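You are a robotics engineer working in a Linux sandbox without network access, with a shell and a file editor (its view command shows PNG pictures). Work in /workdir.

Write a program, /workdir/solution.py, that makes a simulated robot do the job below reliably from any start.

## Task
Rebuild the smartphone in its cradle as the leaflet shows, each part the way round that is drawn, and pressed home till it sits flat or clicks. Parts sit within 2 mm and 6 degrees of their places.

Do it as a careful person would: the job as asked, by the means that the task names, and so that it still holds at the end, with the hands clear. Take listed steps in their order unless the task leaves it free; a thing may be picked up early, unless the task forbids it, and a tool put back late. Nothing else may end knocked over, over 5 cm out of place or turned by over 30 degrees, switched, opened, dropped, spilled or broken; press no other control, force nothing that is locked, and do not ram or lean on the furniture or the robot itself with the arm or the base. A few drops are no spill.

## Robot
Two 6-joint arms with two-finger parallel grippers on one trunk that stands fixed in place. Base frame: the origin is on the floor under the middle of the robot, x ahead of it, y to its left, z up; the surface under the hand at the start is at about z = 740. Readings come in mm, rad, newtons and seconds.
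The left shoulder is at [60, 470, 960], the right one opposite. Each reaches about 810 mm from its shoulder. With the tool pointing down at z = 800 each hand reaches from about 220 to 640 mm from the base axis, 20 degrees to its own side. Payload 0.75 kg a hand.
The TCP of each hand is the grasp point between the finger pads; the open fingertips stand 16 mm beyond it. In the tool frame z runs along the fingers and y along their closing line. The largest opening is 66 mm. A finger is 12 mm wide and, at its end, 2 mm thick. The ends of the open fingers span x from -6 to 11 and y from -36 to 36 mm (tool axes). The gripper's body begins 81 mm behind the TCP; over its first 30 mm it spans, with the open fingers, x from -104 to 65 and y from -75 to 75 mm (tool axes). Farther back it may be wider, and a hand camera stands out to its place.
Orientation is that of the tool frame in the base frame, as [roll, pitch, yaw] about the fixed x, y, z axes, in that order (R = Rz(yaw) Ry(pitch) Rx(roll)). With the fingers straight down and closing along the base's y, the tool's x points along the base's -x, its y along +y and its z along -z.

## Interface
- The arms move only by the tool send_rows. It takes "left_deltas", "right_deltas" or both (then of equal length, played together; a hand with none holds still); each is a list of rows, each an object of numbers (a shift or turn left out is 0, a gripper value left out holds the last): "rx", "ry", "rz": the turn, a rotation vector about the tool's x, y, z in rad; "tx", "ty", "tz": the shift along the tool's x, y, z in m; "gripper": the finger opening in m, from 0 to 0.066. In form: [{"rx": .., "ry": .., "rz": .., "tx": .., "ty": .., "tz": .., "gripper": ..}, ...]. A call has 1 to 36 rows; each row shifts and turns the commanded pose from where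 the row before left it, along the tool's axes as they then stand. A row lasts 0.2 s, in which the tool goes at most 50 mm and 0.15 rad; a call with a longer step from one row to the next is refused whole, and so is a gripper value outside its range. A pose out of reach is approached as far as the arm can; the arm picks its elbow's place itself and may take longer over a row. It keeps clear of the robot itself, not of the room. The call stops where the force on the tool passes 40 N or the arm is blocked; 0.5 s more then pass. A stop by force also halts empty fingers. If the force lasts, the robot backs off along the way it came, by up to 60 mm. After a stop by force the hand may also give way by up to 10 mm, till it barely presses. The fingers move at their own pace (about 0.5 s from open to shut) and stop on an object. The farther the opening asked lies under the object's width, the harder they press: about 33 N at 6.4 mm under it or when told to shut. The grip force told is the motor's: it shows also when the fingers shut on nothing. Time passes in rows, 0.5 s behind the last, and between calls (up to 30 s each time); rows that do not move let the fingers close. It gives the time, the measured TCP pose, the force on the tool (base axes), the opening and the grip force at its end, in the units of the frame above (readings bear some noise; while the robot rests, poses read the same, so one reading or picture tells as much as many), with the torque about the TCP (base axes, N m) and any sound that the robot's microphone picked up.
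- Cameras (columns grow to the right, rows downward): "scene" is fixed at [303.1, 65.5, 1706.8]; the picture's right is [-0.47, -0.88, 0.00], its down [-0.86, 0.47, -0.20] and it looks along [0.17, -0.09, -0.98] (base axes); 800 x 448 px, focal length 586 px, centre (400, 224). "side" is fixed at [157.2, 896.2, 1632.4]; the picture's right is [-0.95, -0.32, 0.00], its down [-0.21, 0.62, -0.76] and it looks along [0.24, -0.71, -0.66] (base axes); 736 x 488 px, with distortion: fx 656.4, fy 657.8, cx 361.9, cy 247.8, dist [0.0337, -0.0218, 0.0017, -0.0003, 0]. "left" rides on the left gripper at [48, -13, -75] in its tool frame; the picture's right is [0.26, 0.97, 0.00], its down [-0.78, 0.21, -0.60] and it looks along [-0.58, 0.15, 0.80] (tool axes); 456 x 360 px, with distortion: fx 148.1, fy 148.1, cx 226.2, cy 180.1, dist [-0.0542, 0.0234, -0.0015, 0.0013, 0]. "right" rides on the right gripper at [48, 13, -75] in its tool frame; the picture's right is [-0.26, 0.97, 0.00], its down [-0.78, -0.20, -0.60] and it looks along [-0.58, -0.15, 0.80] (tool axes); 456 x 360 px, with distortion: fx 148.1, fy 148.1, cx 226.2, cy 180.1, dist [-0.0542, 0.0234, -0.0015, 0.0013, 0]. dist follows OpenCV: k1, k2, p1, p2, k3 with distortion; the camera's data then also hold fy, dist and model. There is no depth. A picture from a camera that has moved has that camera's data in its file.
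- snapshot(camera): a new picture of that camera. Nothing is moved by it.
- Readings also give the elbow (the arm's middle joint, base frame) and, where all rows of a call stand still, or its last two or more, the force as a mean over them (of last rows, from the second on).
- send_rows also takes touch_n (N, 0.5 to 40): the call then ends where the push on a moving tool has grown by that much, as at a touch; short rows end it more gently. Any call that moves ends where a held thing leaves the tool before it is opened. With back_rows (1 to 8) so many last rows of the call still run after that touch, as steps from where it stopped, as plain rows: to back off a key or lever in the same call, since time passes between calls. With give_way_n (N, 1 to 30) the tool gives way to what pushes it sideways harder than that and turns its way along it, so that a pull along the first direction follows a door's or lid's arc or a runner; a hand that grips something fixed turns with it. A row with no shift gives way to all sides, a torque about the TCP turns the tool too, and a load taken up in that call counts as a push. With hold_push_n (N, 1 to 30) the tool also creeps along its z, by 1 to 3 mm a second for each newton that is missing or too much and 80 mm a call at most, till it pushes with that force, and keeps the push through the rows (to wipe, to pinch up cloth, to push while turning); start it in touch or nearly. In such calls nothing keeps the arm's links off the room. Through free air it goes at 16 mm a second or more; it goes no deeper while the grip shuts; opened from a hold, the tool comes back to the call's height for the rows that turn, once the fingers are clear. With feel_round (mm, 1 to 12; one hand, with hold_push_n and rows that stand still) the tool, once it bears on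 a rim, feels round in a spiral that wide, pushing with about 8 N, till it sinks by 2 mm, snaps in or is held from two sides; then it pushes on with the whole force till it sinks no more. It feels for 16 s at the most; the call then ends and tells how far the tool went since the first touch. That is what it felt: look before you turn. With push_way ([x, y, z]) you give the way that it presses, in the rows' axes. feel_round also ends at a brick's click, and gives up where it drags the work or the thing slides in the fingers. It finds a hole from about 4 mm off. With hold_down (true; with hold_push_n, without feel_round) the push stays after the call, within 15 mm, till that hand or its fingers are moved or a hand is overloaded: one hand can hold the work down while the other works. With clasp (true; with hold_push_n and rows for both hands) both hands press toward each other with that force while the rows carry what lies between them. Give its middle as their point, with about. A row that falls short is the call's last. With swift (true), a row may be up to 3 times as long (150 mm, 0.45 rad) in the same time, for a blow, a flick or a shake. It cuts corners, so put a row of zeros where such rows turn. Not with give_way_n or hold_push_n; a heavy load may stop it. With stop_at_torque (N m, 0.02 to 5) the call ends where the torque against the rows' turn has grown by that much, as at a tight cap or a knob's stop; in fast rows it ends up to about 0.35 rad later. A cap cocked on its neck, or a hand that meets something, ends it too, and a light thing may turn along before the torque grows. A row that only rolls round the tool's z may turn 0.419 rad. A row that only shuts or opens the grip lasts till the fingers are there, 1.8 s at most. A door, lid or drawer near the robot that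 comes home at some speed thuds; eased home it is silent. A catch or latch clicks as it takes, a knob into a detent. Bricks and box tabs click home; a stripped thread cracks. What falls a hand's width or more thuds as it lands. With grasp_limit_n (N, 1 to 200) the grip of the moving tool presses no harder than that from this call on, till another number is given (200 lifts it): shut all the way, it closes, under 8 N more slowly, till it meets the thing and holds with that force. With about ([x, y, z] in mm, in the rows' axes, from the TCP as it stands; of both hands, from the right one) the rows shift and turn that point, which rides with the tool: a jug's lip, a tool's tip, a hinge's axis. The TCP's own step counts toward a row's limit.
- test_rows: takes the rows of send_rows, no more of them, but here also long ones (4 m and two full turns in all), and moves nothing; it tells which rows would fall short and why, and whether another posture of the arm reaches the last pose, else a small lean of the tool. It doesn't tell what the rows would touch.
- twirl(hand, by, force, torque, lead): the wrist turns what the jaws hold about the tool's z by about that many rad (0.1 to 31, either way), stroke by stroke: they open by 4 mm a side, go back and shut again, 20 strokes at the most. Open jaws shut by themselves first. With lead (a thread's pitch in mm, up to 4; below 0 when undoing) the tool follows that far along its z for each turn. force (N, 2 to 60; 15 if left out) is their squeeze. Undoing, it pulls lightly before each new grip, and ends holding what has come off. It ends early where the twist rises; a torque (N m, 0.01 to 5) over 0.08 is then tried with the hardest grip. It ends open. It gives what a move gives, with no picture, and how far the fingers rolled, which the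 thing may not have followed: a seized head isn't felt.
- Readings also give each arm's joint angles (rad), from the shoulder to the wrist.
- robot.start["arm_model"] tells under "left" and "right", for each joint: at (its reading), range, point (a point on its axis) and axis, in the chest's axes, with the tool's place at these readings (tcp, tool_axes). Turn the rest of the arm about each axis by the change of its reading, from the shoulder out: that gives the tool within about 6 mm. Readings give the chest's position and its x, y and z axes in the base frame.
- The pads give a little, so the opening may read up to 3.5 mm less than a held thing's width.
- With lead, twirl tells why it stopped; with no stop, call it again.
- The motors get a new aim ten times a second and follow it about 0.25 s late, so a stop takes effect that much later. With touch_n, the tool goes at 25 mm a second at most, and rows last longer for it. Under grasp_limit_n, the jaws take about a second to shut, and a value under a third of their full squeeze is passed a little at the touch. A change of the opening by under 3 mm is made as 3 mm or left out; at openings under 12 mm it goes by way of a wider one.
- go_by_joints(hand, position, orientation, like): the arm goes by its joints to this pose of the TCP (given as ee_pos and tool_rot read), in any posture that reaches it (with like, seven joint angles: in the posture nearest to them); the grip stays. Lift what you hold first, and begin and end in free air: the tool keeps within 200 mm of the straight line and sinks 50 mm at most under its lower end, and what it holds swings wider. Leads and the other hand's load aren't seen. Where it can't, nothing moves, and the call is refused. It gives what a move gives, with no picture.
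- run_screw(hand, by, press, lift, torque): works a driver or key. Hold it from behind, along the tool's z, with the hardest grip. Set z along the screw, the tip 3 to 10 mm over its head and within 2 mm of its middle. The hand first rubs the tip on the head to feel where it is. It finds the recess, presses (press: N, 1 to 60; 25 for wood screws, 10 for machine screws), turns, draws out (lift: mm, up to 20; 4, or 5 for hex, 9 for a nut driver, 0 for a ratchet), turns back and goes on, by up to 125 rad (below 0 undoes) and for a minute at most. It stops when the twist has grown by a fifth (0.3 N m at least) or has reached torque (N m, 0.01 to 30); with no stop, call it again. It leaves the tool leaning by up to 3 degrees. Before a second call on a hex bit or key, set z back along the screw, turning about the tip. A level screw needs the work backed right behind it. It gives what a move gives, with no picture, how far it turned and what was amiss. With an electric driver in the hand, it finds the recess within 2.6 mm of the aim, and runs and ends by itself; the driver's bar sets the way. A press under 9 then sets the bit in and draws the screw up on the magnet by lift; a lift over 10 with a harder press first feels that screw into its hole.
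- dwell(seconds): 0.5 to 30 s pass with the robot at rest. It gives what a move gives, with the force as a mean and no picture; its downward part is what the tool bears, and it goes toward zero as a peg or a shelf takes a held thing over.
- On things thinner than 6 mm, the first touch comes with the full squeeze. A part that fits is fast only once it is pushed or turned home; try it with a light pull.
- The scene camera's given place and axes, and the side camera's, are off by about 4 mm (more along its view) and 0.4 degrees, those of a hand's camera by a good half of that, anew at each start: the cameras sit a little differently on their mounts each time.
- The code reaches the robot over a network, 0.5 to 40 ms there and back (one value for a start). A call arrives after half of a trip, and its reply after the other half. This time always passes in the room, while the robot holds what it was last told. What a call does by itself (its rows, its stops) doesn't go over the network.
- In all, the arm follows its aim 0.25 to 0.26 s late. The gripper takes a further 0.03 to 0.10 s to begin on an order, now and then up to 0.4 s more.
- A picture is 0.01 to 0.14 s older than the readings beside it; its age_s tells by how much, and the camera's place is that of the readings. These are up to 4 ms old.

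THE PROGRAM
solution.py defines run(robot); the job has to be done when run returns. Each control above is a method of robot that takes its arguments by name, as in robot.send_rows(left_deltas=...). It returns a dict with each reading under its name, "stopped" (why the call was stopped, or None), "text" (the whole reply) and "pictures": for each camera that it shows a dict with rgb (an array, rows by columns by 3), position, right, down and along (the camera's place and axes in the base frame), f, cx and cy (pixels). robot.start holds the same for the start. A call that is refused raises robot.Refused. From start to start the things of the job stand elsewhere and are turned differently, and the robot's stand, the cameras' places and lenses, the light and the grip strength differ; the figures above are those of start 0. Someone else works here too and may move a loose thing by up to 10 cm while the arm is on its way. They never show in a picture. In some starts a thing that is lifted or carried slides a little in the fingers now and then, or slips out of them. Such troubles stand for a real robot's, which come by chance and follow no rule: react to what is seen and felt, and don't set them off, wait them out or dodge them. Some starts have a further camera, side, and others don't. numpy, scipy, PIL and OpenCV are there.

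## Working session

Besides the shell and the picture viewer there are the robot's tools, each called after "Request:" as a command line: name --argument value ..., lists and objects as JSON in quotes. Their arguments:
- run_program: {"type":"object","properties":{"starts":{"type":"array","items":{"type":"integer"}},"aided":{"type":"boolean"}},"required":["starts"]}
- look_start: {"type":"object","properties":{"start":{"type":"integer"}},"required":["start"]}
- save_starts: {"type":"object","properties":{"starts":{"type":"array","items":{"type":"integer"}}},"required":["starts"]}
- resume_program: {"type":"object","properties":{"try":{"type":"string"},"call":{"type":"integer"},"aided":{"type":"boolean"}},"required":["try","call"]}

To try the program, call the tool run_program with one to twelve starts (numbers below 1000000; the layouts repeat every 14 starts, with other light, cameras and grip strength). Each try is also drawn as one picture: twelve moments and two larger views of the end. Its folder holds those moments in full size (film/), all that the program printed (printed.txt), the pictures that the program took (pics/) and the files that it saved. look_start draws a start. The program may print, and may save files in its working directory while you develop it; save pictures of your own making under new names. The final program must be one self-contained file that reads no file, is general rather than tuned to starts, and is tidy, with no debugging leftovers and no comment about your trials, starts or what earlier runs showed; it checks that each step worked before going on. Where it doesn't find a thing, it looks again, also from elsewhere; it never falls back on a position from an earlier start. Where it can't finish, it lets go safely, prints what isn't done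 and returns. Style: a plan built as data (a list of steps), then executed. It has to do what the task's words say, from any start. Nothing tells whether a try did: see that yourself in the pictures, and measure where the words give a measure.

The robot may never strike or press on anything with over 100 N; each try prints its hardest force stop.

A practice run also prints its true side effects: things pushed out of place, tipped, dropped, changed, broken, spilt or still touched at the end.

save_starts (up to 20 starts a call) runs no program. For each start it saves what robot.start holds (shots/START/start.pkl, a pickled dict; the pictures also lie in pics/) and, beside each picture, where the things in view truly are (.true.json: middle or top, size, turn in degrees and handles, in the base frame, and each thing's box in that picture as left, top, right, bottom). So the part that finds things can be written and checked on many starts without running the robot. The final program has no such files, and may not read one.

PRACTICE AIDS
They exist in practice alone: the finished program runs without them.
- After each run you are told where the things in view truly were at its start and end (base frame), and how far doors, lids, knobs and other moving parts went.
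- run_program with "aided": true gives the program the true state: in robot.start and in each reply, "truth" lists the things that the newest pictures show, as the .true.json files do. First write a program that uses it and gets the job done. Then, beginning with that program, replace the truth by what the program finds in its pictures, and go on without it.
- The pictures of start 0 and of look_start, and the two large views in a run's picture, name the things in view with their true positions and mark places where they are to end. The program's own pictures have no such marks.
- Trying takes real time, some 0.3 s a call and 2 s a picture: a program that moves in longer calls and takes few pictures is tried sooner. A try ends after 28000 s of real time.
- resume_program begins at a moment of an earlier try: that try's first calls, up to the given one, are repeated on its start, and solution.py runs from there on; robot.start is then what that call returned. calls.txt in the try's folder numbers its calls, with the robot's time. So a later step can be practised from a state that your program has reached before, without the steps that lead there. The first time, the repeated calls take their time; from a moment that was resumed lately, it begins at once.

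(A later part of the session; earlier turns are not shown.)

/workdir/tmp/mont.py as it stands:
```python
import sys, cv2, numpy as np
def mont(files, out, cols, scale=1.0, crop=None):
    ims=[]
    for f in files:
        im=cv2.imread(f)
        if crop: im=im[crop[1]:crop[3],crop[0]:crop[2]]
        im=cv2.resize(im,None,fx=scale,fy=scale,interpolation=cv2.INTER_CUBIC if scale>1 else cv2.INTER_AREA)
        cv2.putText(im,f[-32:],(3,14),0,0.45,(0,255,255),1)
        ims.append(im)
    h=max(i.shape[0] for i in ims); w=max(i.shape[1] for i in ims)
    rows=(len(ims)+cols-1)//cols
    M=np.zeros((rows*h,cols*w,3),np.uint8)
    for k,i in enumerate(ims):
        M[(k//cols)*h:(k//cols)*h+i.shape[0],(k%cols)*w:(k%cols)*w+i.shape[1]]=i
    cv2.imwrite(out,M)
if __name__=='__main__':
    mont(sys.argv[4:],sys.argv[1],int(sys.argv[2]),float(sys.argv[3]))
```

View /workdir/tmp/c.png

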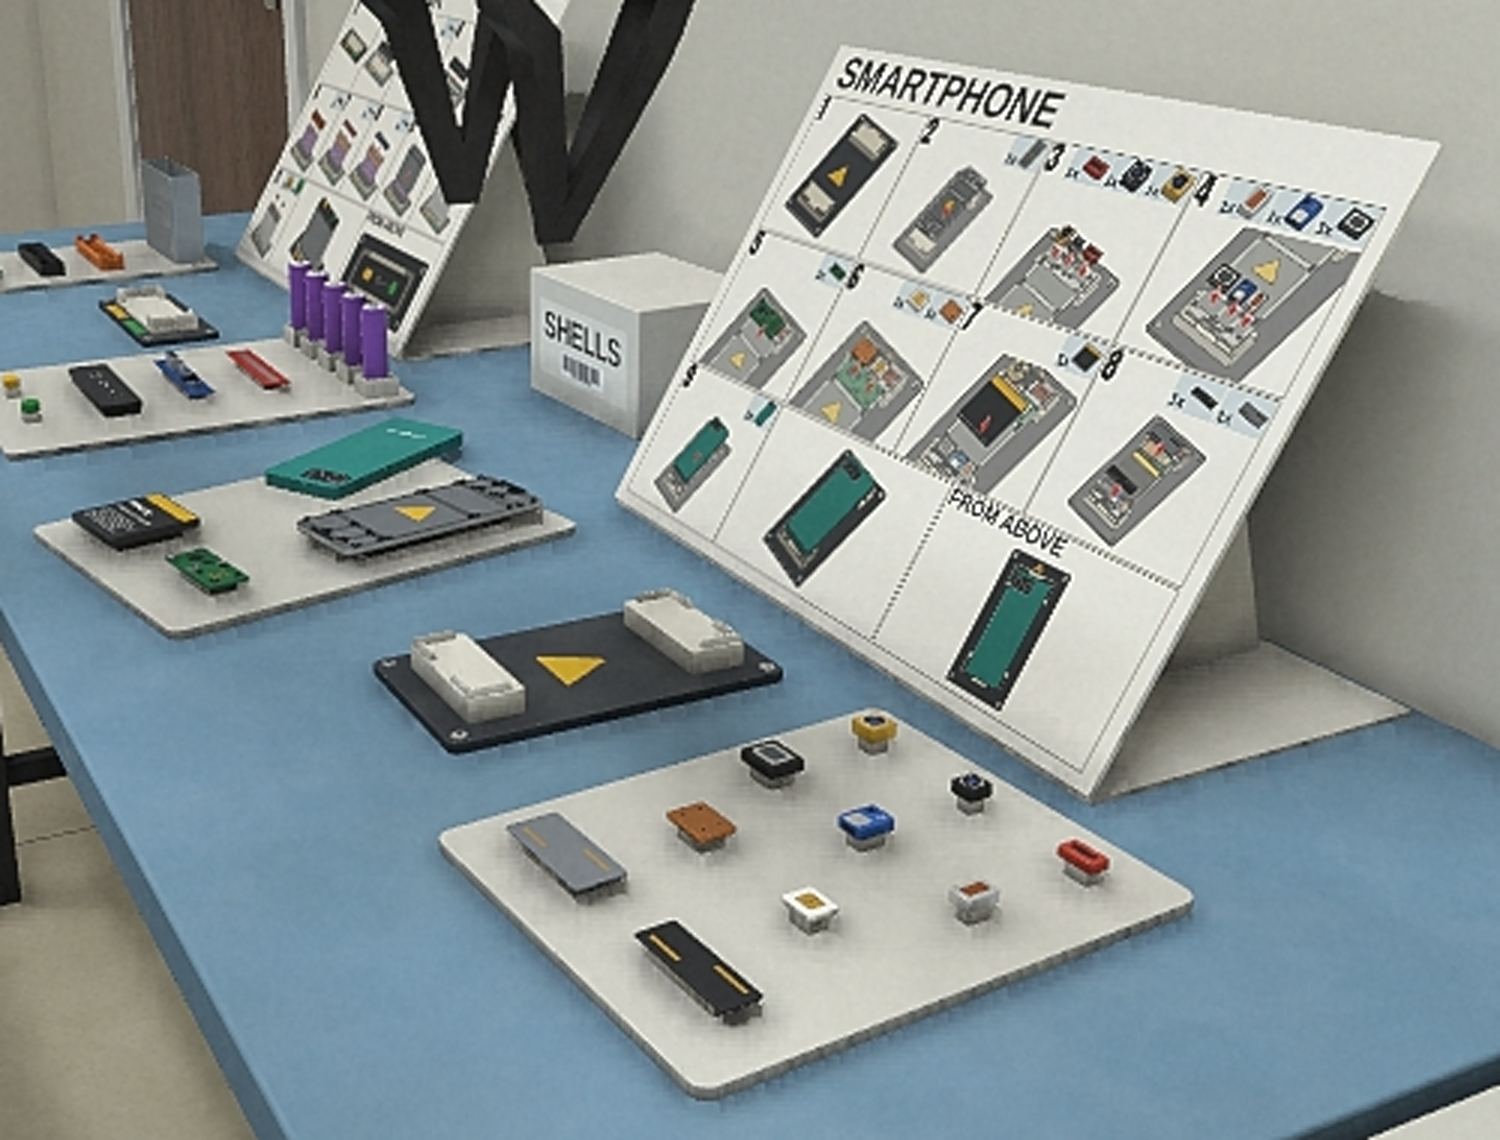

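View /workdir/tmp/b.png

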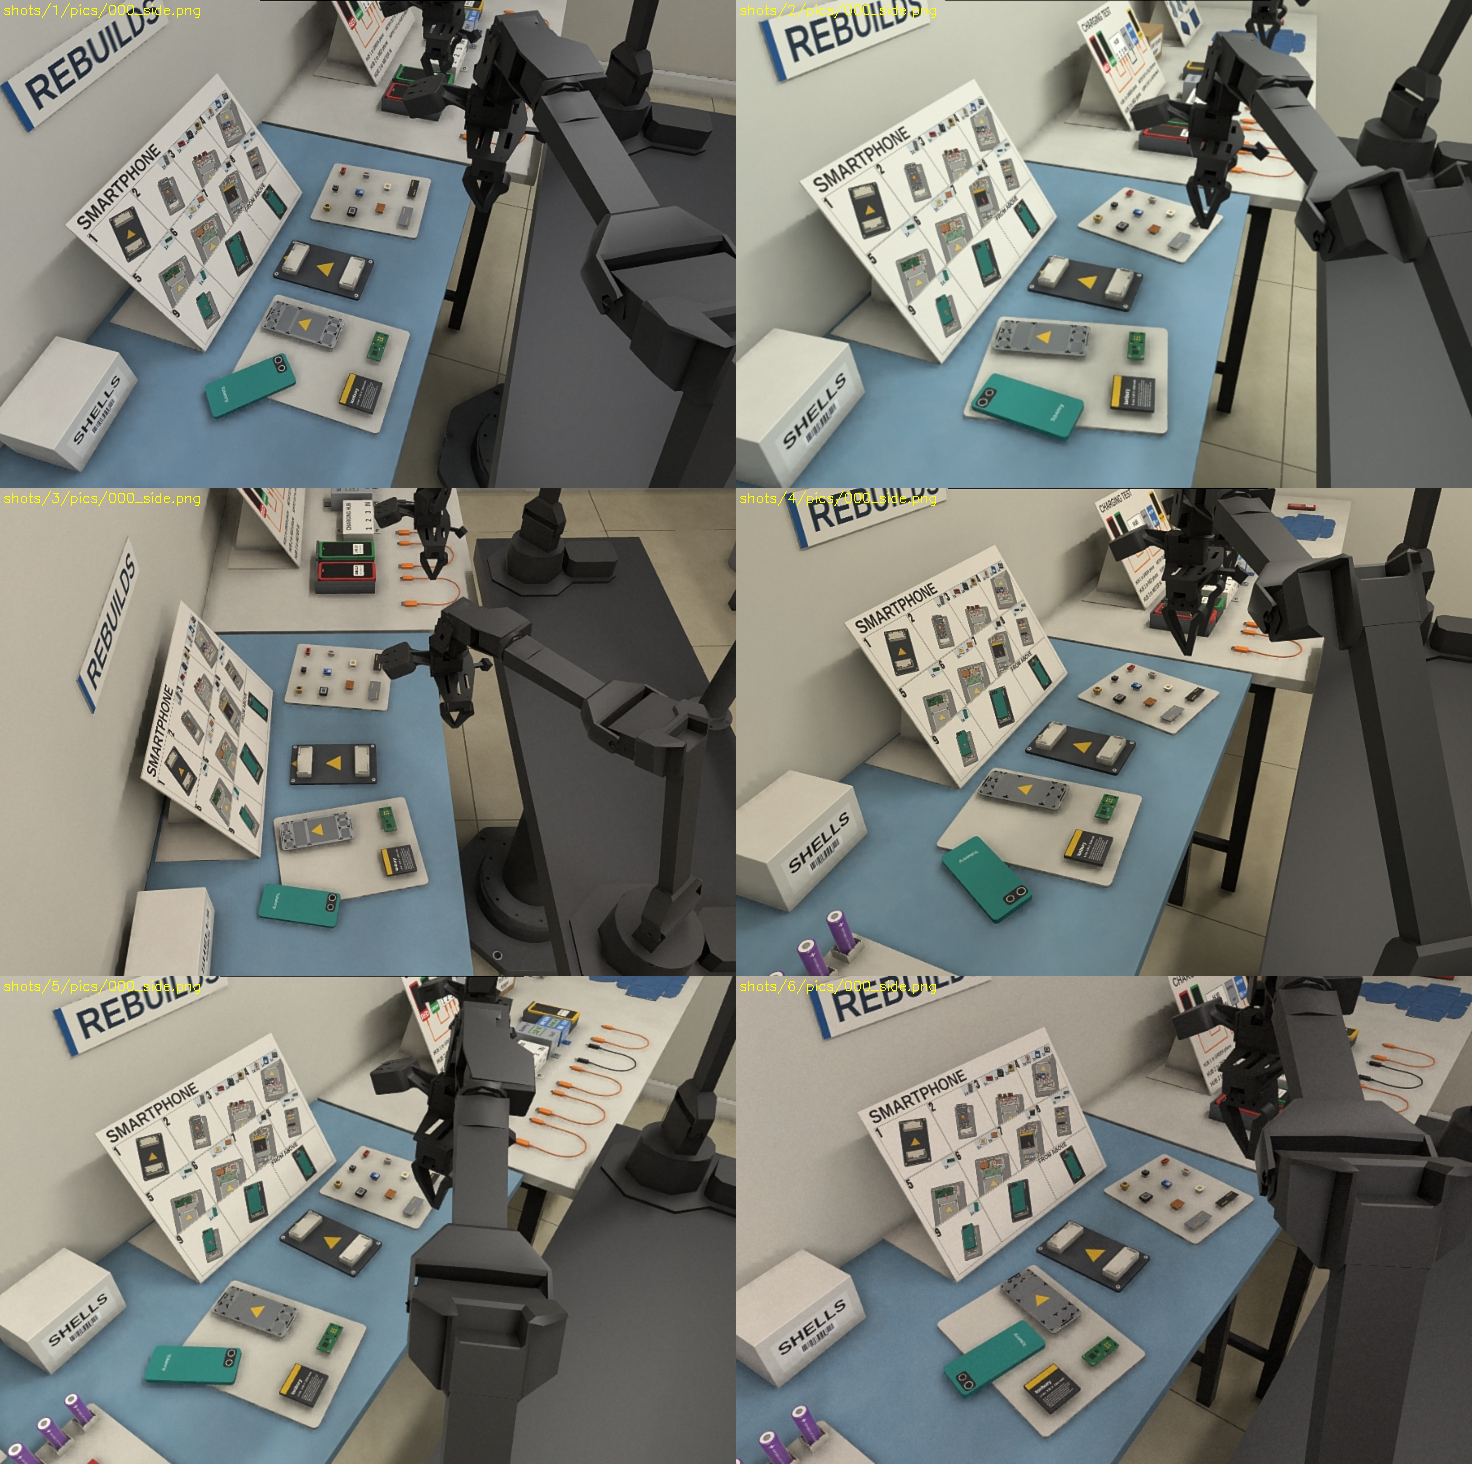

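```bash
cd /workdir; cat > solution.py <<'E'
import numpy as np, pickle, time, os
from scipy.spatial.transform import Rotation as Rot
np.set_printoptions(precision=2, suppress=True, linewidth=200)
def pose(r,h):
    return np.array(r[h+'_ee_pos'],float), Rot.from_euler('xyz',r[h+'_tool_rot']).as_matrix()
def down(yaw=0.0):
    return Rot.from_euler('z',yaw,degrees=True).as_matrix()@np.diag([-1.,1,-1])
def rows(p0,R0,p1,R1,step=40,astep=0.12):
    rv=Rot.from_matrix(R0.T@R1).as_rotvec()
    n=max(1,int(np.ceil(max(np.linalg.norm(p1-p0)/step,np.linalg.norm(rv)/astep))))
    out=[];R=R0
    for i in range(n):
        t=R.T@((p1-p0)/n)/1000
        out.append(dict(tx=t[0],ty=t[1],tz=t[2],rx=rv[0]/n,ry=rv[1]/n,rz=rv[2]/n))
        R=R@Rot.from_rotvec(rv/n).as_matrix()
    return out
def run(robot):
    print(os.getcwd(), os.cpu_count())
    r=robot.start
    h='left'
    def show(tag,r):
        p,R=pose(r,h)
        print(tag,r['time_s'],p,np.degrees(Rot.from_matrix(R@down().T).as_rotvec()),r[h+'_wrist_force'],r[h+'_joint angles'],r['stopped'],list(r.get('pictures',{})))
    p,R=pose(r,h)
    show('start',r)
    t=time.time()
    r=robot.send_rows(left_deltas=[{}])
    print(time.time()-t, r['text'], r.keys())
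    show('zero',r)
    tgt=np.array([480,200,900.])
    r=robot.send_rows(left_deltas=rows(p,R,tgt,down()))
    show('moved',r)
    for i in range(3):
        r=robot.send_rows(left_deltas=[{}])
        show('zero',r)
    r=robot.dwell(seconds=1); show('dwell',r)
    for ax,sg in (('tx',1),('tx',-1),('ty',1),('ty',-1),('tz',1),('tz',-1)):
        for i in range(8):
            r=robot.send_rows(left_deltas=[{ax:sg*0.001}])
            show(f'{ax} {sg}',r)
    t=time.time()
    r=robot.snapshot(camera='left')
    print(time.time()-t, r['text'], r.keys())
    r=robot.send_rows(left_deltas=[{'gripper':0.0}])
    show('shut',r)
    r=robot.snapshot(camera='left')
    r=robot.snapshot(camera='side')
E
```

```text
(no output)
```

Request:
run_program --starts '[0]' --aided true

```text
start 0: the program ran to its end; ended at 42 s after 58 calls; force stops 0; side effects: none; picture: runs/003_start0/film.png
truly, at the start (base frame, mm): screen frame middle [553.0, 212.0, 756.0], turned -92.0 degrees; earpiece middle [559.0, -226.0, 755.0], turned -86.0 degrees; loudspeaker middle [496.0, -106.0, 756.0], turned -86.0 degrees; vibration unit middle [504.0, -230.0, 756.0], turned -86.0 degrees; main board middle [416.0, 217.0, 755.0], turned -92.0 degrees; flat battery pack middle [420.0, 307.0, 756.0], turned -92.0 degrees; main camera middle [551.0, -103.0, 756.0], turned -86.0 degrees; wide camera middle [555.0, -164.0, 756.0], turned -86.0 degrees; charging socket block middle [500.0, -168.0, 756.0], turned -86.0 degrees; chip shield middle [443.0, -137.0, 754.0], turned -86.0 degrees; card reader middle [447.0, -207.0, 754.0], turned -86.0 degrees; board cover middle [385.0, -131.0, 754.0], turned -86.0 degrees; speaker cover middle [391.0, -220.0, 754.0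], turned -86.0 degrees; back cover middle [400.0, 62.0, 744.0], turned 5.0 degrees; module mat middle [470.0, -170.0, 746.0], turned -86.0 degrees; wide plug middle [354.0, -458.0, 744.0], turned -90.0 degrees
truly, at the end (base frame, mm): screen frame middle [553.0, 212.0, 756.0], turned -92.0 degrees; earpiece middle [559.0, -226.0, 755.0], turned -86.0 degrees; loudspeaker middle [496.0, -106.0, 756.0], turned -86.0 degrees; vibration unit middle [504.0, -230.0, 756.0], turned -86.0 degrees; main board middle [416.0, 217.0, 755.0], turned -92.0 degrees; flat battery pack middle [420.0, 307.0, 756.0], turned -92.0 degrees; main camera middle [551.0, -103.0, 756.0], turned -86.0 degrees; wide camera middle [555.0, -164.0, 756.0], turned -86.0 degrees; charging socket block middle [500.0, -168.0, 756.0], turned -86.0 degrees; chip shield middle [443.0, -137.0, 754.0], turned -86.0 degrees; card reader middle [447.0, -207.0, 754.0], turned -86.0 degrees; board cover middle [385.0, -131.0, 754.0], turned -86.0 degrees; speaker cover middle [391.0, -220.0, 754.0], turned -86.0 degrees; back cover middle [400.0, 62.0, 744.0], turned 5.0 degrees; wide parts mat middle [503.0, 259.0, 746.0], turned -92.0 degrees; module mat middle [470.0, -170.0, 746.0], turned -86.0 degrees
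5.6, 4.7, -1.8] [0.562, 0.56, 0.0, 1.293, 0.009, 1.297, 0.557] None []
ty -1 28.2 [480.2 203.3 900.7] [-0.32  0.52 -0.03] [-7.2, 4.8, -1.4] [0.562, 0.56, 0.0, 1.288, 0.009, 1.299, 0.559] None []
ty -1 29.0 [480.  202.8 900.7] [-0.32  0.52 -0.03] [-5.5, 4.2, 0.5] [0.564, 0.56, 0.0, 1.286, 0.009, 1.299, 0.56] None []
tz 1 29.7 [479.4 202.4 900.8] [-0.32  0.52 -0.03] [-5.4, 4.6, -0.9] [0.565, 0.56, 0.0, 1.286, 0.009, 1.299, 0.562] None []
tz 1 30.4 [479.7 202.  900.8] [-0.38  0.4   0.04] [-4.3, 3.3, 0.3] [0.565, 0.56, 0.0, 1.286, 0.009, 1.297, 0.562] None []
tz 1 31.1 [479.9 201.5 899.7] [-0.32  0.4   0.04] [-5.1, 3.7, 0.0] [0.565, 0.564, 0.0, 1.286, 0.009, 1.295, 0.562] None []
tz 1 31.8 [480.6 201.  899.4] [-0.49  0.17 -0.02] [-0.6, 1.4, 2.9] [0.565, 0.564, 0.0, 1.286, 0.009, 1.29, 0.562] None []
tz 1 32.5 [480.9 200.7 899.3] [-0.61 -0.    0.02] [-0.5, 0.2, 0.8] [0.565, 0.564, 0.0, 1.286, 0.009, 1.288, 0.562] None []
tz 1 33.2 [481.3 200.5 898.6] [-0.49  0.11  0.02] [0.1, 1.0, 1.0] [0.565, 0.565, 0.0, 1.286, 0.009, 1.286, 0.562] None []
tz 1 34.0 [481.4 200.5 897.4] [-0.49  0.11  0.02] [-1.8, 0.6, 1.4] [0.565, 0.567, 0.0, 1.286, 0.009, 1.285, 0.562] None []
tz 1 34.7 [481.4 200.1 896.6] [-0.49  0.11  0.02] [-0.5, 1.0, 1.3] [0.565, 0.569, 0.0, 1.286, 0.009, 1.283, 0.562] None []
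tz -1 35.4 [481.3 200.1 896.4] [-0.49  0.11  0.02] [1.4, -0.7, 1.0] [0.565, 0.569, 0.0, 1.286, 0.009, 1.281, 0.562] None []
tz -1 36.1 [480.9 200.3 896.3] [-0.49  0.17  0.02] [-4.0, 2.6, 0.4] [0.565, 0.569, 0.0, 1.286, 0.009, 1.285, 0.562] None []
tz -1 36.8 [480.8 200.7 896.4] [-0.38  0.29  0.02] [-1.5, 1.8, 1.0] [0.565, 0.569, 0.0, 1.286, 0.009, 1.286, 0.562] None []
tz -1 37.5 [480.3 200.9 896.2] [-0.32  0.4  -0.03] [-3.7, 3.9, -0.5] [0.565, 0.571, 0.0, 1.286, 0.009, 1.29, 0.562] None []
tz -1 38.2 [480.2 200.9 896.2] [-0.32  0.52 -0.03] [-3.6, 2.5, -0.7] [0.565, 0.571, 0.0, 1.286, 0.009, 1.29, 0.562] None []
tz -1 39.0 [479.8 201.1 896.2] [-0.21  0.57  0.02] [-3.1, 1.9, -1.2] [0.567, 0.571, 0.0, 1.286, 0.009, 1.293, 0.562] None []
tz -1 39.7 [479.5 201.2 896.2] [-0.21  0.69  0.02] [-1.4, 0.7, -0.6] [0.567, 0.571, 0.0, 1.286, 0.009, 1.293, 0.562] None []
tz -1 40.4 [478.7 201.6 896.4] [0.03 0.92 0.02] [-4.5, 3.0, -1.2] [0.567, 0.571, 0.0, 1.286, 0.009, 1.299, 0.562] None []
0.5954291820526123 taken dict_keys(['stopped', 'text', 'taken', 'truth', 'pictures'])
shut 41.5 [479.1 201.9 896.5] [-0.03  0.69 -0.03] [1.6, -0.5, -0.1] [0.567, 0.569, 0.0, 1.286, 0.007, 1.299, 0.564] None []
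```

```bash
cd /workdir; ls -R runs/003_start0 | head -40; head -c 7000 runs/003_start0/printed.txt; head -5 runs/003_start0/calls.txt
```

```text
runs/003_start0:
calls.txt
film
film.png
pics
printed.txt
solution.py

runs/003_start0/film:
00_0s.png
01_6s.png
02_6s.png
03_12s.png
04_18s.png
05_23s.png
06_23s.png
07_29s.png
08_35s.png
09_40s.png
10_40s.png
11_42s.png

runs/003_start0/pics:
000_left.json
000_left.png
000_right.json
000_right.png
000_scene.json
000_scene.png
000_side.json
000_side.png
062_left.json
062_left.png
064_left.json
064_left.png
065_side.json
065_side.png
/workdir/runs/003_start0 2
start 0.0 [345.6  71.6 998.5] [ 1.01  0.69 -0.21] [-0.4, -0.6, -0.3] [0.949, 0.494, 0.0, 1.07, 0.0, 1.6, 0.944] None ['scene', 'right', 'left', 'side']
0.35904574394226074 time_s: 0.8
left_ee_pos: [345.9, 71.7, 998.4]
left_tool_rot: [3.122, -0.01, 3.138]
left_wrist_force: [1.2, -1.6, 0.5]
left_mean force: [0.88, -1.0, 0.56]
left_wrist_torque: [0.05, 0.07, 0.01]
left_grip_width: 65.9
left_grasp_force: 0.0
left_joint angles: [0.949, 0.494, 0.0, 1.07, -0.002, 1.6, 0.944]
left_elbow: [173.0, 312.1, 1196.0]
right_ee_pos: [332.9, -252.4, 1026.7]
right_tool_rot: [-3.131, -0.014, -3.14]
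right_wrist_force: [0.3, 1.3, -0.7]
right_mean force: [0.54, 0.47, 0.4]
right_wrist_torque: [-0.03, 0.06, -0.03]
right_grip_width: 65.9
right_grasp_force: 0.1
right_joint angles: [0.672, -0.016, 0.0, 1.702, 0.0, 1.473, 0.668]
right_elbow: [103.1, -436.2, 1260.9]
left joints allow a turn about the tool's z of: [4.014, -2.094]
chest position: [0.2, -0.1, 959.9]
chest axes: [[1.0, 0.0, 0.0], [0.0, 1.0, 0.0], [0.0, 0.0, 1.0]] dict_keys(['stopped', 'text', 'time_s', 'left_ee_pos', 'left_tool_rot', 'left_wrist_force', 'left_mean force', 'left_wrist_torque', 'left_grip_width', 'left_grasp_force', 'left_joint angles', 'left_elbow', 'right_ee_pos', 'right_tool_rot', 'right_wrist_force', 'right_mean force', 'right_wrist_torque', 'right_grip_width', 'right_grasp_force', 'right_joint angles', 'right_elbow', "left joints allow a turn about the tool's z of", 'chest position', 'chest axes', 'truth', 'pictures'])
zero 0.8 [345.9  71.7 998.4] [ 1.12  0.57 -0.21] [1.2, -1.6, 0.5] [0.949, 0.494, 0.0, 1.07, -0.002, 1.6, 0.944] None []
moved 2.5 [480.2 197.3 905.1] [-0.43 -0.52  0.49] [1.8, -0.6, 2.7] [0.574, 0.557, 0.0, 1.279, 0.002, 1.295, 0.581] None []
zero 3.2 [478.9 196.7 903. ] [-0.49  0.   -0.03] [-1.2, -0.2, 1.6] [0.574, 0.56, 0.0, 1.279, 0.009, 1.297, 0.571] None []
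zero 3.9 [478.9 196.7 902.9] [-0.49  0.   -0.03] [-0.8, 0.6, 2.1] [0.574, 0.56, 0.0, 1.279, 0.009, 1.297, 0.571] None []
zero 4.6 [478.9 196.8 902.8] [-0.49  0.   -0.03] [-0.7, 0.4, 1.3] [0.574, 0.56, 0.0, 1.279, 0.009, 1.297, 0.571] None []
dwell 6.1 [478.8 196.9 902.6] [-0.49  0.   -0.03] [-0.7, 0.7, 1.0] [0.574, 0.56, 0.0, 1.279, 0.009, 1.297, 0.571] None []
tx 1 6.8 [478.8 197.  902.5] [-0.49  0.   -0.03] [1.7, -1.7, 1.8] [0.574, 0.56, 0.0, 1.279, 0.009, 1.297, 0.571] None []
tx 1 7.5 [478.6 196.8 902.7] [-0.49  0.   -0.03] [1.9, -1.4, 1.9] [0.574, 0.56, 0.0, 1.279, 0.009, 1.297, 0.571] None []
tx 1 8.3 [477.4 198.1 900.3] [-0.32  0.29 -0.03] [4.3, -2.3, 1.3] [0.574, 0.56, 0.0, 1.288, 0.009, 1.295, 0.571] None []
tx 1 9.0 [476.1 198.9 898.1] [-0.21  0.52 -0.03] [5.8, -2.8, 0.1] [0.574, 0.56, 0.0, 1.295, 0.009, 1.292, 0.571] None []
tx 1 9.7 [475.5 199.3 897.4] [-0.21  0.57 -0.03] [4.8, -3.5, 1.0] [0.574, 0.56, 0.0, 1.299, 0.009, 1.29, 0.571] None []
tx 1 10.4 [474.9 199.6 896.4] [-0.09  0.69  0.03] [7.2, -4.0, -0.8] [0.574, 0.56, 0.0, 1.302, 0.009, 1.29, 0.571] None []
tx 1 11.1 [474.  200.2 894.9] [-0.02  0.8  -0.03] [9.1, -4.7, -0.3] [0.574, 0.56, 0.0, 1.307, 0.009, 1.286, 0.571] None []
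tx 1 11.8 [473.  200.8 893.3] [ 0.09  1.03 -0.03] [8.0, -4.4, -0.1] [0.574, 0.56, 0.0, 1.314, 0.009, 1.285, 0.571] None []
tx -1 12.5 [473.  200.7 893.4] [ 0.09  1.03 -0.03] [5.3, -3.3, -0.7] [0.574, 0.56, 0.0, 1.314, 0.009, 1.285, 0.571] None []
tx -1 13.3 [472.7 200.8 893.5] [ 0.09  1.09 -0.03] [0.3, -0.3, -2.3] [0.574, 0.56, 0.0, 1.314, 0.009, 1.286, 0.571] None []
tx -1 14.0 [472.5 201.  893.7] [ 0.21  1.09 -0.04] [-2.5, 1.5, -3.4] [0.574, 0.559, 0.0, 1.314, 0.009, 1.288, 0.571] None []
tx -1 14.7 [473.3 200.5 895.3] [0.09 1.03 0.03] [-3.9, 2.1, -2.3] [0.574, 0.559, 0.0, 1.307, 0.009, 1.29, 0.571] None []
tx -1 15.4 [474.2 199.9 896.7] [0.03 0.8  0.03] [-5.2, 3.2, -2.2] [0.574, 0.56, 0.0, 1.302, 0.009, 1.293, 0.571] None []
tx -1 16.1 [474.3 199.8 896.8] [0.03 0.8  0.03] [-4.5, 2.3, -1.6] [0.574, 0.56, 0.0, 1.302, 0.009, 1.293, 0.571] None []
tx -1 16.8 [475.6 199.  898.7] [-0.09  0.57  0.02] [-7.0, 3.1, -1.1] [0.574, 0.56, 0.0, 1.295, 0.009, 1.295, 0.571] None []
tx -1 17.5 [476.5 198.3 900.6] [-0.21  0.52 -0.09] [-8.1, 3.3, -0.8] [0.574, 0.56, 0.0, 1.288, 0.009, 1.299, 0.569] None []
ty 1 18.3 [476.6 198.3 900.7] [-0.32  0.52 -0.09] [-7.0, 4.2, -0.7] [0.574, 0.56, 0.0, 1.288, 0.009, 1.299, 0.569] None []
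ty 1 19.0 [477.6 199.  900.7] [-0.32  0.52 -0.09] [-4.5, 2.9, 0.1] [0.572, 0.56, 0.0, 1.288, 0.009, 1.299, 0.567] None []
ty 1 19.7 [478.3 199.8 900.4] [-0.38  0.29 -0.09] [0.4, -0.9, 1.3] [0.571, 0.56, 0.0, 1.288, 0.009, 1.295, 0.565] None []
ty 1 20.4 [479.2 200.7 900.5] [-0.38  0.29 -0.09] [2.0, -2.0, 1.8] [0.567, 0.56, 0.0, 1.288, 0.009, 1.295, 0.562] None []
ty 1 21.1 [479.1 201.5 899.6] [-0.32  0.29 -0.09] [3.1, -2.6, 2.1] [0.567, 0.56, 0.0, 1.292, 0.009, 1.292, 0.56] None []
ty 1 21.8 [479.4 202.2 899.6] [-0.32  0.29 -0.09] [1.4, -2.0, 1.0] [0.565, 0.56, 0.0, 1.292, 0.009, 1.292, 0.56] None []
ty 1 22.5 [479.  202.6 899. ] [-0.32  0.4  -0.09] [3.7, -3.3, 1.5] [0.564, 0.56, 0.0, 1.295, 0.009, 1.292, 0.559] None []
ty 1 23.2 [479.  204.5 897.5] [-0.21  0.57 -0.09] [5.6, -3.7, 1.3] [0.562, 0.56, 0.0, 1.3, 0.009, 1.29, 0.557] None []
ty -1 24.0 [478.8 204.7 897.5] [-0.21  0.57 -0.09] [-0.9, 0.4, -0.4] [0.562, 0.56, 0.0, 1.299, 0.009, 1.292, 0.557] None []
ty -1 24.7 [478.8 204.7 897.5] [-0.21  0.57 -0.09] [-0.2, -0.4, 0.2] [0.562, 0.56, 0.0, 1.299, 0.009, 1.292, 0.557] None []
ty -1 25.4 [478.6 204.9 897.6] [-0.09  0.69 -0.09] [-3.9, 2.6, -1.5] [0.56, 0.56, 0.0, 1.299, 0.009, 1.293, 0.557] None []
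ty -1 26.1 [478.8 204.9 898.3] [-0.09  0.69 -0.09] [-5.4, 3.7, -0.3] [0.56, 0.56, 0.0, 1.297, 0.009, 1.295, 0.557] None []
ty -1 26.8 [478.9 204.8 898.4] [-0.09  0.69 -0.09] [-5.5, 3.7, -1.4] [0.562, 0.56, 0.0, 1.297, 0.009, 1.295, 0.557] None []
ty -1 27.5 [479.5 204.1 899.4] [-0.21  0.57 -0.03] [-5.6, 4.7, -1.8] [0.562, 0.56, 0.0, 1.293, 0.009, 1.297, 0.557] None []
ty -1 28.2 [480.2 203.3 900.7] [-0.32  0.52 -0.03] [-7.2, 4.8, -1.4] [0.562, 0.56, 0.0, 1.288, 0.009, 1.299, 0.559] None []
ty -1 29.0 [480.  202.8 900.7] [-0.32  0.52 -0.03] [-5.5, 4.2, 0.5] [0.564, 0.56, 0.0, 1.286, 0.009, 1.299, 0.56] None []
tz 1 29.7 [479.4 202.4 900.8] [-0.32  0.52 -0.03] [-5.4, 4.6, -0.9] [0.565, 0.56, 0.0, 1.286, 0.009, 1.299, 0.562] None []
tz 1 30.4 [479.7 202.  900.8] [-0.38  0.4   0.04] [-4.3, 3.3, 0.3] [0.565, 0.56, 0.0, 1.286, 0.009, 1.297, 0.562] None []
tz 1 31.1 [479.9 201.5 899.7] [-0.32  0.4   0.04] [-5.1, 3.7, 0.0] [0.565, 0.564, 0.0, 1.286, 0.009, 1.295, 0.562] None []
tz 1 31.8 [480.6 201.  899.4] [-0.49  0.17 -0.02] [-0.6, 1.4, 2.9] [0.565, 0.564, 0.0, 1.286, 0.009, 1.29, 0.562] None []
tz 1 32.5 [480.9 200.7 899.3] [-0.61 -0.    0.02] [-0.5, 0.2, 0.8] [0.565, 0.564, 0.0, 1.286, 0.009, 1.288, 0.562] None []
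tz 1 33.2 [481.3 200.5 898.6] [-0.49  0.11  0.02] [0.1, 1.0, 1.0] [0.565, 0.565, 0.0, 1.286, 0.009, 1.286, 0.562] None []
tz 1 34.0 [481.4 200.5 897.4] [-0.49  0.11  0.02] [-1.8, 0.6, 1.4] [0.565, 0.567, 0.0, 1.286, 0.1 0.8 s send_rows
2 2.5 s send_rows
3 3.2 s send_rows
4 3.9 s send_rows
5 4.6 s send_rows
```

```bash
cd /workdir; python3 tmp/mont.py tmp/b.png 2 2 runs/003_start0/pics/062_left.png runs/003_start0/pics/064_left.png; cat runs/003_start0/pics/064_left.json
```

```text
{"position": [433.7, 188.0, 972.2], "right": [-0.2558, 0.9667, 0.0033], "down": [0.7841, 0.2056, 0.5856], "along": [0.5655, 0.1525, -0.8105], "f": 148.1, "cx": 226.2, "cy": 180.1, "fy": 148.1, "dist": [-0.0542, 0.0234, -0.0015, 0.0013, 0], "model": "radial", "age_s": 0.096}
```

View /workdir/tmp/b.png

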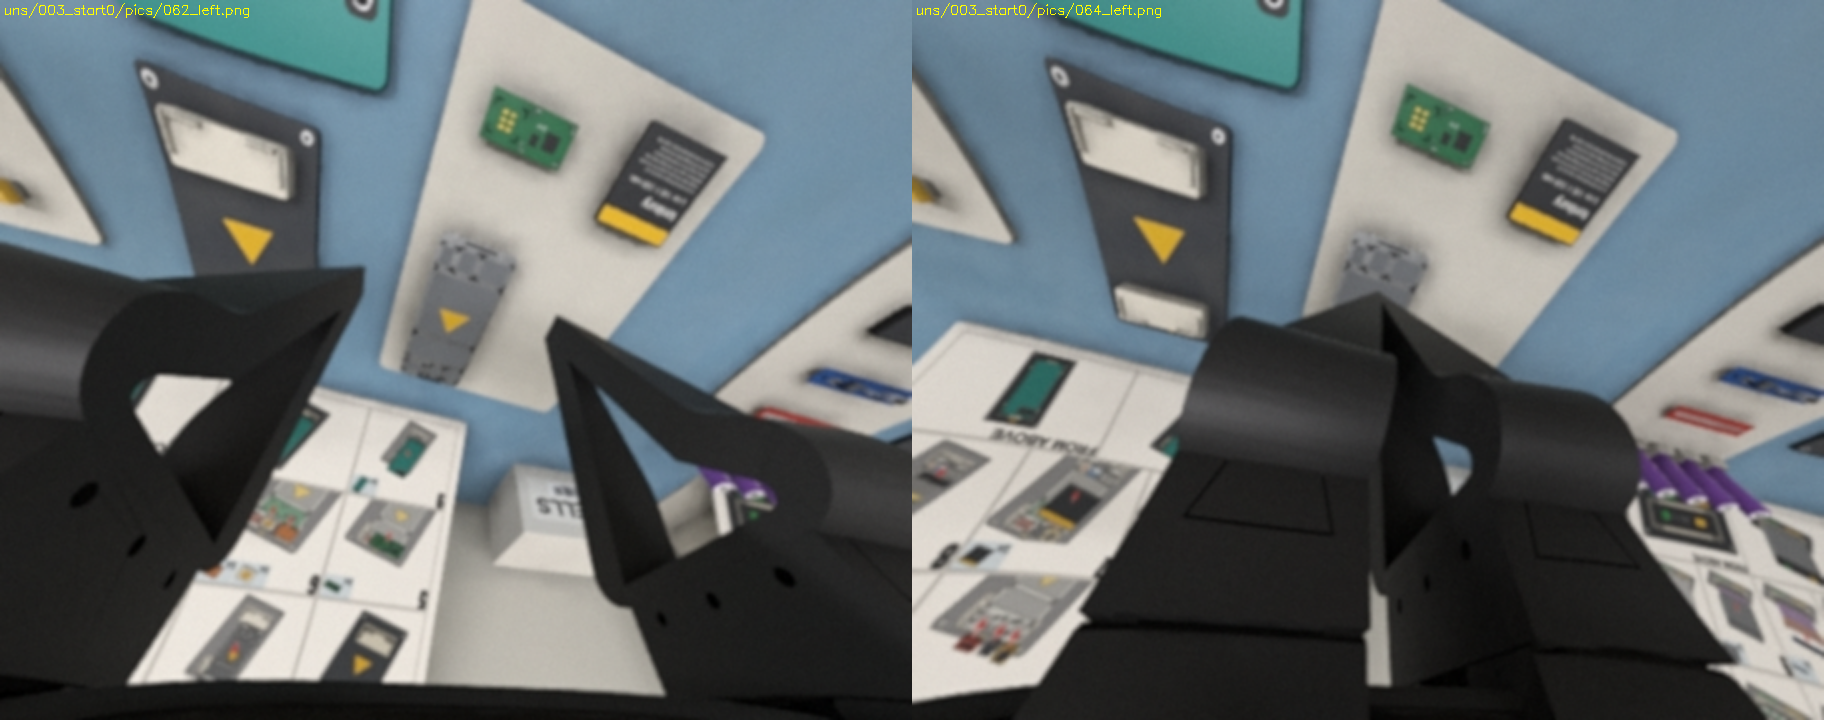

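View /workdir/runs/003_start0/film.png

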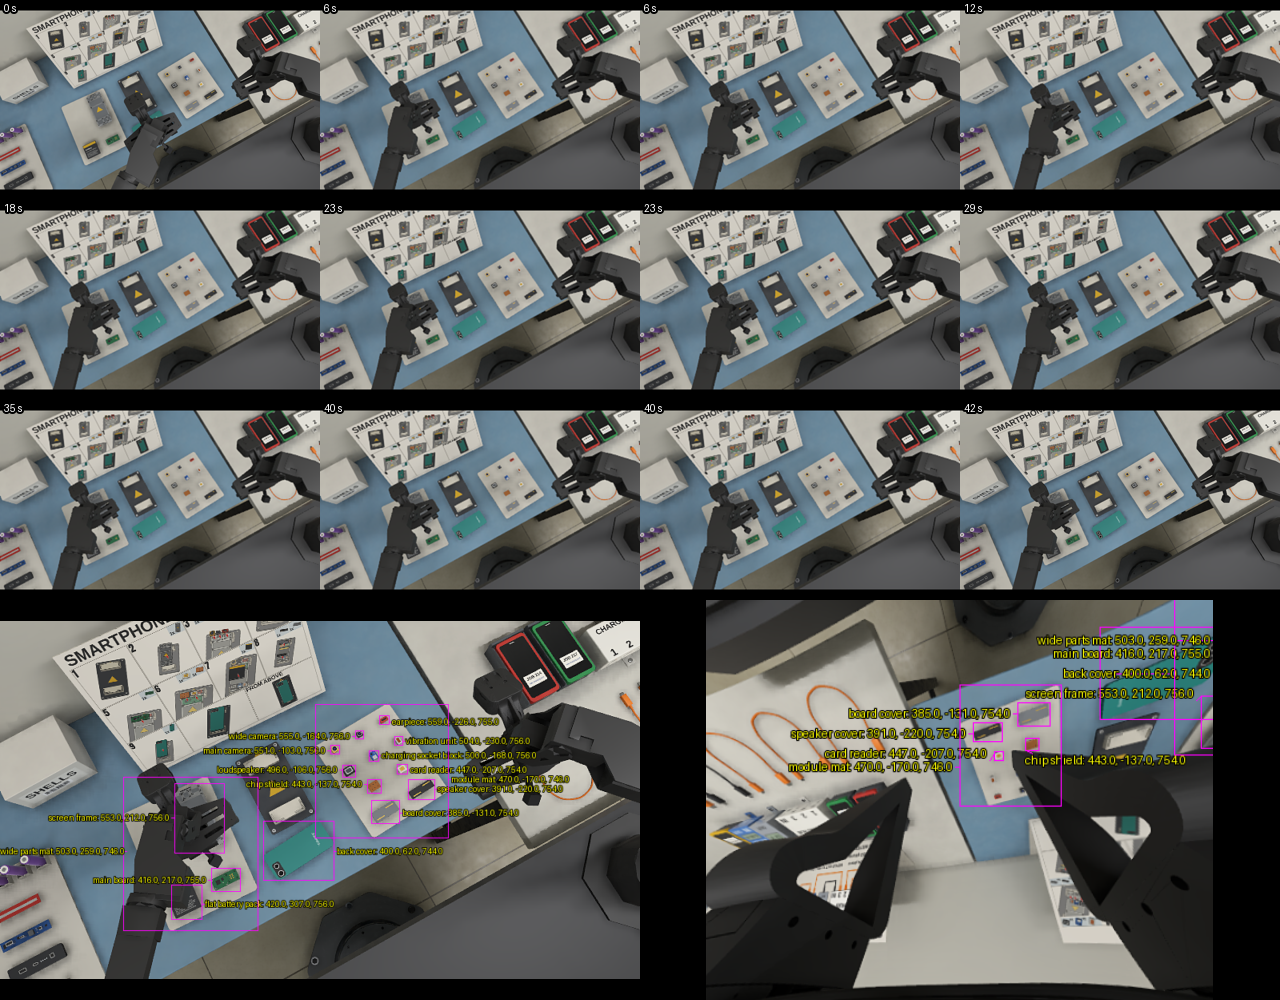

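```bash
cd /workdir; python3 - <<'E'
import cv2,numpy as np,pickle
for s in range(20):
    d=pickle.load(open(f'shots/{s}/start.pkl','rb'))
    o=[]
    for c in ('left','right','scene','side'):
        im=d['pictures'][c]['rgb'].astype(np.float32)
        g=im.mean(2)
        g1=cv2.GaussianBlur(g,(0,0),1.0); g2=cv2.GaussianBlur(g,(0,0),2.0)
        def gm(x): return np.hypot(cv2.Sobel(x,cv2.CV_32F,1,0,ksize=1),cv2.Sobel(x,cv2.CV_32F,0,1,ksize=1))
        a,b=gm(g),gm(g2)
        m=b>np.percentile(b,99)
        r=np.percentile(a[m]/b[m],85)
        noise=np.median(abs(g-g1)[b<2])
        o.append(f'{c} sharp {r:.2f} noise {noise:.2f} p95 {np.percentile(g,95):.0f}')
    print(s,' | '.join(o), d['pictures']['left']['dist'], d['pictures']['left']['cx'])
E
```

```text
0 left sharp 1.93 noise 0.38 p95 212 | right sharp 2.32 noise 0.54 p95 206 | scene sharp 3.31 noise 0.40 p95 194 | side sharp 3.30 noise 1.05 p95 211 [-0.0542  0.0234 -0.0015  0.0013  0.    ] 226.2
1 left sharp 2.71 noise 1.13 p95 194 | right sharp 3.30 noise 0.74 p95 187 | scene sharp 3.94 noise 0.77 p95 160 | side sharp 3.43 noise 0.40 p95 190 [-0.0542  0.0234 -0.0015  0.0013  0.    ] 226.2
2 left sharp 2.67 noise 0.41 p95 253 | right sharp 2.70 noise 0.45 p95 207 | scene sharp 3.60 noise 0.42 p95 203 | side sharp 2.86 noise 0.33 p95 227 [-0.0542  0.0234 -0.0015  0.0013  0.    ] 226.2
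3 left sharp 3.34 noise 0.35 p95 183 | right sharp 1.97 noise 0.33 p95 149 | scene sharp 3.25 noise 1.01 p95 200 | side sharp 3.23 noise 0.52 p95 185 [-0.0542  0.0234 -0.0015  0.0013  0.    ] 226.2
4 left sharp 2.01 noise 0.45 p95 215 | right sharp 2.87 noise 0.97 p95 178 | scene sharp 3.41 noise 0.56 p95 213 | side sharp 3.30 noise 0.38 p95 196 [-0.0542  0.0234 -0.0015  0.0013  0.    ] 226.2
5 left sharp 2.92 noise 0.36 p95 240 | right sharp 2.44 noise 0.48 p95 233 | scene sharp 4.09 noise 0.64 p95 219 | side sharp 3.12 noise 0.50 p95 207 [-0.0542  0.0234 -0.0015  0.0013  0.    ] 226.2
6 left sharp 2.67 noise 0.45 p95 166 | right sharp 2.31 noise 0.64 p95 158 | scene sharp 4.21 noise 0.47 p95 178 | side sharp 3.20 noise 0.80 p95 189 [-0.0542  0.0234 -0.0015  0.0013  0.    ] 226.2
7 left sharp 2.63 noise 0.47 p95 210 | right sharp 2.26 noise 0.38 p95 202 | scene sharp 3.82 noise 0.51 p95 246 | side sharp 3.11 noise 0.90 p95 244 [-0.0542  0.0234 -0.0015  0.0013  0.    ] 226.2
8 left sharp 2.60 noise 0.47 p95 182 | right sharp 2.35 noise 0.95 p95 195 | scene sharp 3.22 noise 0.82 p95 135 | side sharp 2.95 noise 0.55 p95 196 [-0.0542  0.0234 -0.0015  0.0013  0.    ] 226.2
9 left sharp 2.29 noise 0.41 p95 168 | right sharp 2.59 noise 0.79 p95 205 | scene sharp 3.20 noise 0.63 p95 183 | side sharp 3.03 noise 0.34 p95 186 [-0.0542  0.0234 -0.0015  0.0013  0.    ] 226.2
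10 left sharp 2.42 noise 1.13 p95 192 | right sharp 2.31 noise 0.95 p95 201 | scene sharp 3.13 noise 0.75 p95 143 | side sharp 2.75 noise 0.55 p95 203 [-0.0542  0.0234 -0.0015  0.0013  0.    ] 226.2
11 left sharp 2.65 noise 0.48 p95 207 | right sharp 2.05 noise 0.33 p95 188 | scene sharp 4.03 noise 0.42 p95 193 | side sharp 3.13 noise 0.43 p95 195 [-0.0542  0.0234 -0.0015  0.0013  0.    ] 226.2
12 left sharp 1.95 noise 0.33 p95 187 | right sharp 2.81 noise 0.39 p95 201 | scene sharp 3.26 noise 0.46 p95 194 | side sharp 3.59 noise 0.79 p95 196 [-0.0542  0.0234 -0.0015  0.0013  0.    ] 226.2
13 left sharp 2.63 noise 0.35 p95 189 | right sharp 2.52 noise 0.39 p95 186 | scene sharp 3.55 noise 0.82 p95 191 | side sharp 3.06 noise 0.52 p95 173 [-0.0542  0.0234 -0.0015  0.0013  0.    ] 226.2
14 left sharp 3.07 noise 0.37 p95 168 | right sharp 3.20 noise 0.61 p95 183 | scene sharp 4.45 noise 0.66 p95 196 | side sharp 3.15 noise 0.34 p95 199 [-0.0542  0.0234 -0.0015  0.0013  0.    ] 226.2
15 left sharp 3.16 noise 1.14 p95 203 | right sharp 2.98 noise 0.55 p95 199 | scene sharp 4.19 noise 0.38 p95 223 | side sharp 3.30 noise 0.33 p95 217 [-0.0542  0.0234 -0.0015  0.0013  0.    ] 226.2
16 left sharp 2.55 noise 0.42 p95 195 | right sharp 2.78 noise 0.55 p95 168 | scene sharp 4.46 noise 0.90 p95 184 | side sharp 2.94 noise 0.66 p95 214 [-0.0542  0.0234 -0.0015  0.0013  0.    ] 226.2
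17 left sharp 3.18 noise 0.78 p95 183 | right sharp 2.08 noise 0.47 p95 204 | scene sharp 3.76 noise 0.58 p95 183 | side sharp 2.99 noise 0.32 p95 177 [-0.0542  0.0234 -0.0015  0.0013  0.    ] 226.2
18 left sharp 2.45 noise 0.42 p95 178 | right sharp 2.30 noise 0.93 p95 192 | scene sharp 3.98 noise 0.57 p95 200 | side sharp 3.35 noise 0.61 p95 193 [-0.0542  0.0234 -0.0015  0.0013  0.    ] 226.2
19 left sharp 3.46 noise 1.14 p95 215 | right sharp 3.37 noise 0.69 p95 214 | scene sharp 3.41 noise 0.42 p95 218 | side sharp 3.49 noise 0.37 p95 228 [-0.0542  0.0234 -0.0015  0.0013  0.    ] 226.2
```

```bash
cd /workdir; mkdir -p dev; cat > dev/base.py <<'E'
import numpy as np, pickle, time, os
from scipy.spatial.transform import Rotation as Rot
np.set_printoptions(precision=2, suppress=True, linewidth=200)
def pose(r,h):
    return np.array(r[h+'_ee_pos'],float), Rot.from_euler('xyz',r[h+'_tool_rot']).as_matrix()
def down(yaw=0.0,pitch=0.0):
    return Rot.from_euler('z',yaw,degrees=True).as_matrix()@Rot.from_euler('y',-pitch,degrees=True).as_matrix()@np.diag([-1.,1,-1])
def rows(p0,R0,p1,R1,step=40,astep=0.12):
    rv=Rot.from_matrix(R0.T@R1).as_rotvec()
    n=max(1,int(np.ceil(max(np.linalg.norm(p1-p0)/step,np.linalg.norm(rv)/astep))))
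    out=[];R=R0
    for i in range(n):
        t=R.T@((p1-p0)/n)/1000
        out.append(dict(tx=t[0],ty=t[1],tz=t[2],rx=rv[0]/n,ry=rv[1]/n,rz=rv[2]/n))
        R=R@Rot.from_rotvec(rv/n).as_matrix()
    return out
class H:
    def __init__(s,robot,h):
        s.robot,s.h=robot,h; s.r=robot.start; s.p,s.R=pose(s.r,h); s.log=[]
    def send(s,rw,**k):
        s.r=s.robot.send_rows(**{s.h+'_deltas':rw},**k); return s.r
    def go(s,p,R,settle=2,step=40,**k):
        p=np.array(p,float)
        rw=rows(s.p,s.R,p,R,step)+[{}]*settle
        for i in range(0,len(rw),36): s.send(rw[i:i+36],**k)
        s.p,s.R=p,R
        s.show('go')
    def show(s,tag):
        r=s.r;h=s.h
        p,R=pose(r,h)
        print(tag,h,r['time_s'],s.p,p-s.p,np.degrees(Rot.from_matrix(R@s.R.T).as_rotvec()),r[h+'_wrist_force'],r['stopped'])
    def snap(s,tag,cam=None):
        cam=cam or s.h
        r=s.robot.snapshot(camera=cam)
        s.log.append(dict(tag=tag,cam=cam,pic=r['pictures'][cam],read={k:v for k,v in s.r.items() if k not in('pictures',)},cmd=(s.p,s.R),truth=r.get('truth')))
        return r['pictures'][cam]
E
cat > solution.py <<'E'
import sys; sys.path.insert(0,'/workdir/dev')
from base import *
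def run(robot):
    L,R=H(robot,'left'),H(robot,'right')
    # frame
    for (x,y,z,yaw,pit) in [(520,212,880,0,0),(540,212,800,0,0),(580,212,795,0,0),(560,212,795,-30,25),(610,212,795,0,30),(553,190,795,-90,0),(553,170,795,-90,25),(590,170,795,-90,25),(510,170,795,-90,25),
                            (460,217,795,0,0),(450,217,795,0,25),(460,307,795,0,0),(460,300,850,0,0),(440,62,795,0,0),(440,62,840,0,0),
                            (540,43,860,0,0),(530,43,805,0,0),(580,43,805,0,0),(530,43,805,0,25),(610,43,805,0,30),(546,10,805,-90,0),(490,0,805,-90,25),(600,0,805,-90,25)]:
        L.go((x,y,z),down(yaw,pit)); L.snap(f'{x},{y},{z},{yaw},{pit}')
    L.go((500,100,900),down(0,0))
    for (x,y,z) in [(690,210,900),(690,110,900),(690,30,900),(720,210,975),(720,110,975),(720,30,975),(660,200,840)]:
        L.go((x,y,z),down(0,55)); L.snap(f'leaf {x},{y},{z}')
    L.go((450,250,950),down(0,0))
    R.go((480,-170,900),down(0,0)); R.snap('mat')
    for (x,y,z,yaw,pit) in [(480,-170,830,0,0),(430,-140,795,0,0),(430,-210,795,0,0),(490,-170,795,0,0),(540,-130,795,0,0),(540,-200,795,0,0),(585,-130,795,0,25),(585,-200,795,0,25),(530,-130,795,0,25),(530,-200,795,0,25),(475,-170,795,0,25),(420,-140,795,0,25),(420,-210,795,0,25),(470,-150,795,90,25),(530,-150,795,90,25)]:
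        R.go((x,y,z),down(yaw,pit)); R.snap(f'{x},{y},{z},{yaw},{pit}')
    R.go((500,-100,900),down(0,0))
    for (x,y,z) in [(690,-90,900),(690,10,900),(720,-90,975),(720,10,975),(660,-90,840),(660,10,840)]:
        R.go((x,y,z),down(0,55)); R.snap(f'leaf {x},{y},{z}')
    R.go((400,-250,950),down(0,0))
    R.snap('scene','scene'); R.snap('side','side')
    pickle.dump(L.log+R.log,open('log.pkl','wb'))
E
```

```text
(no output)
```

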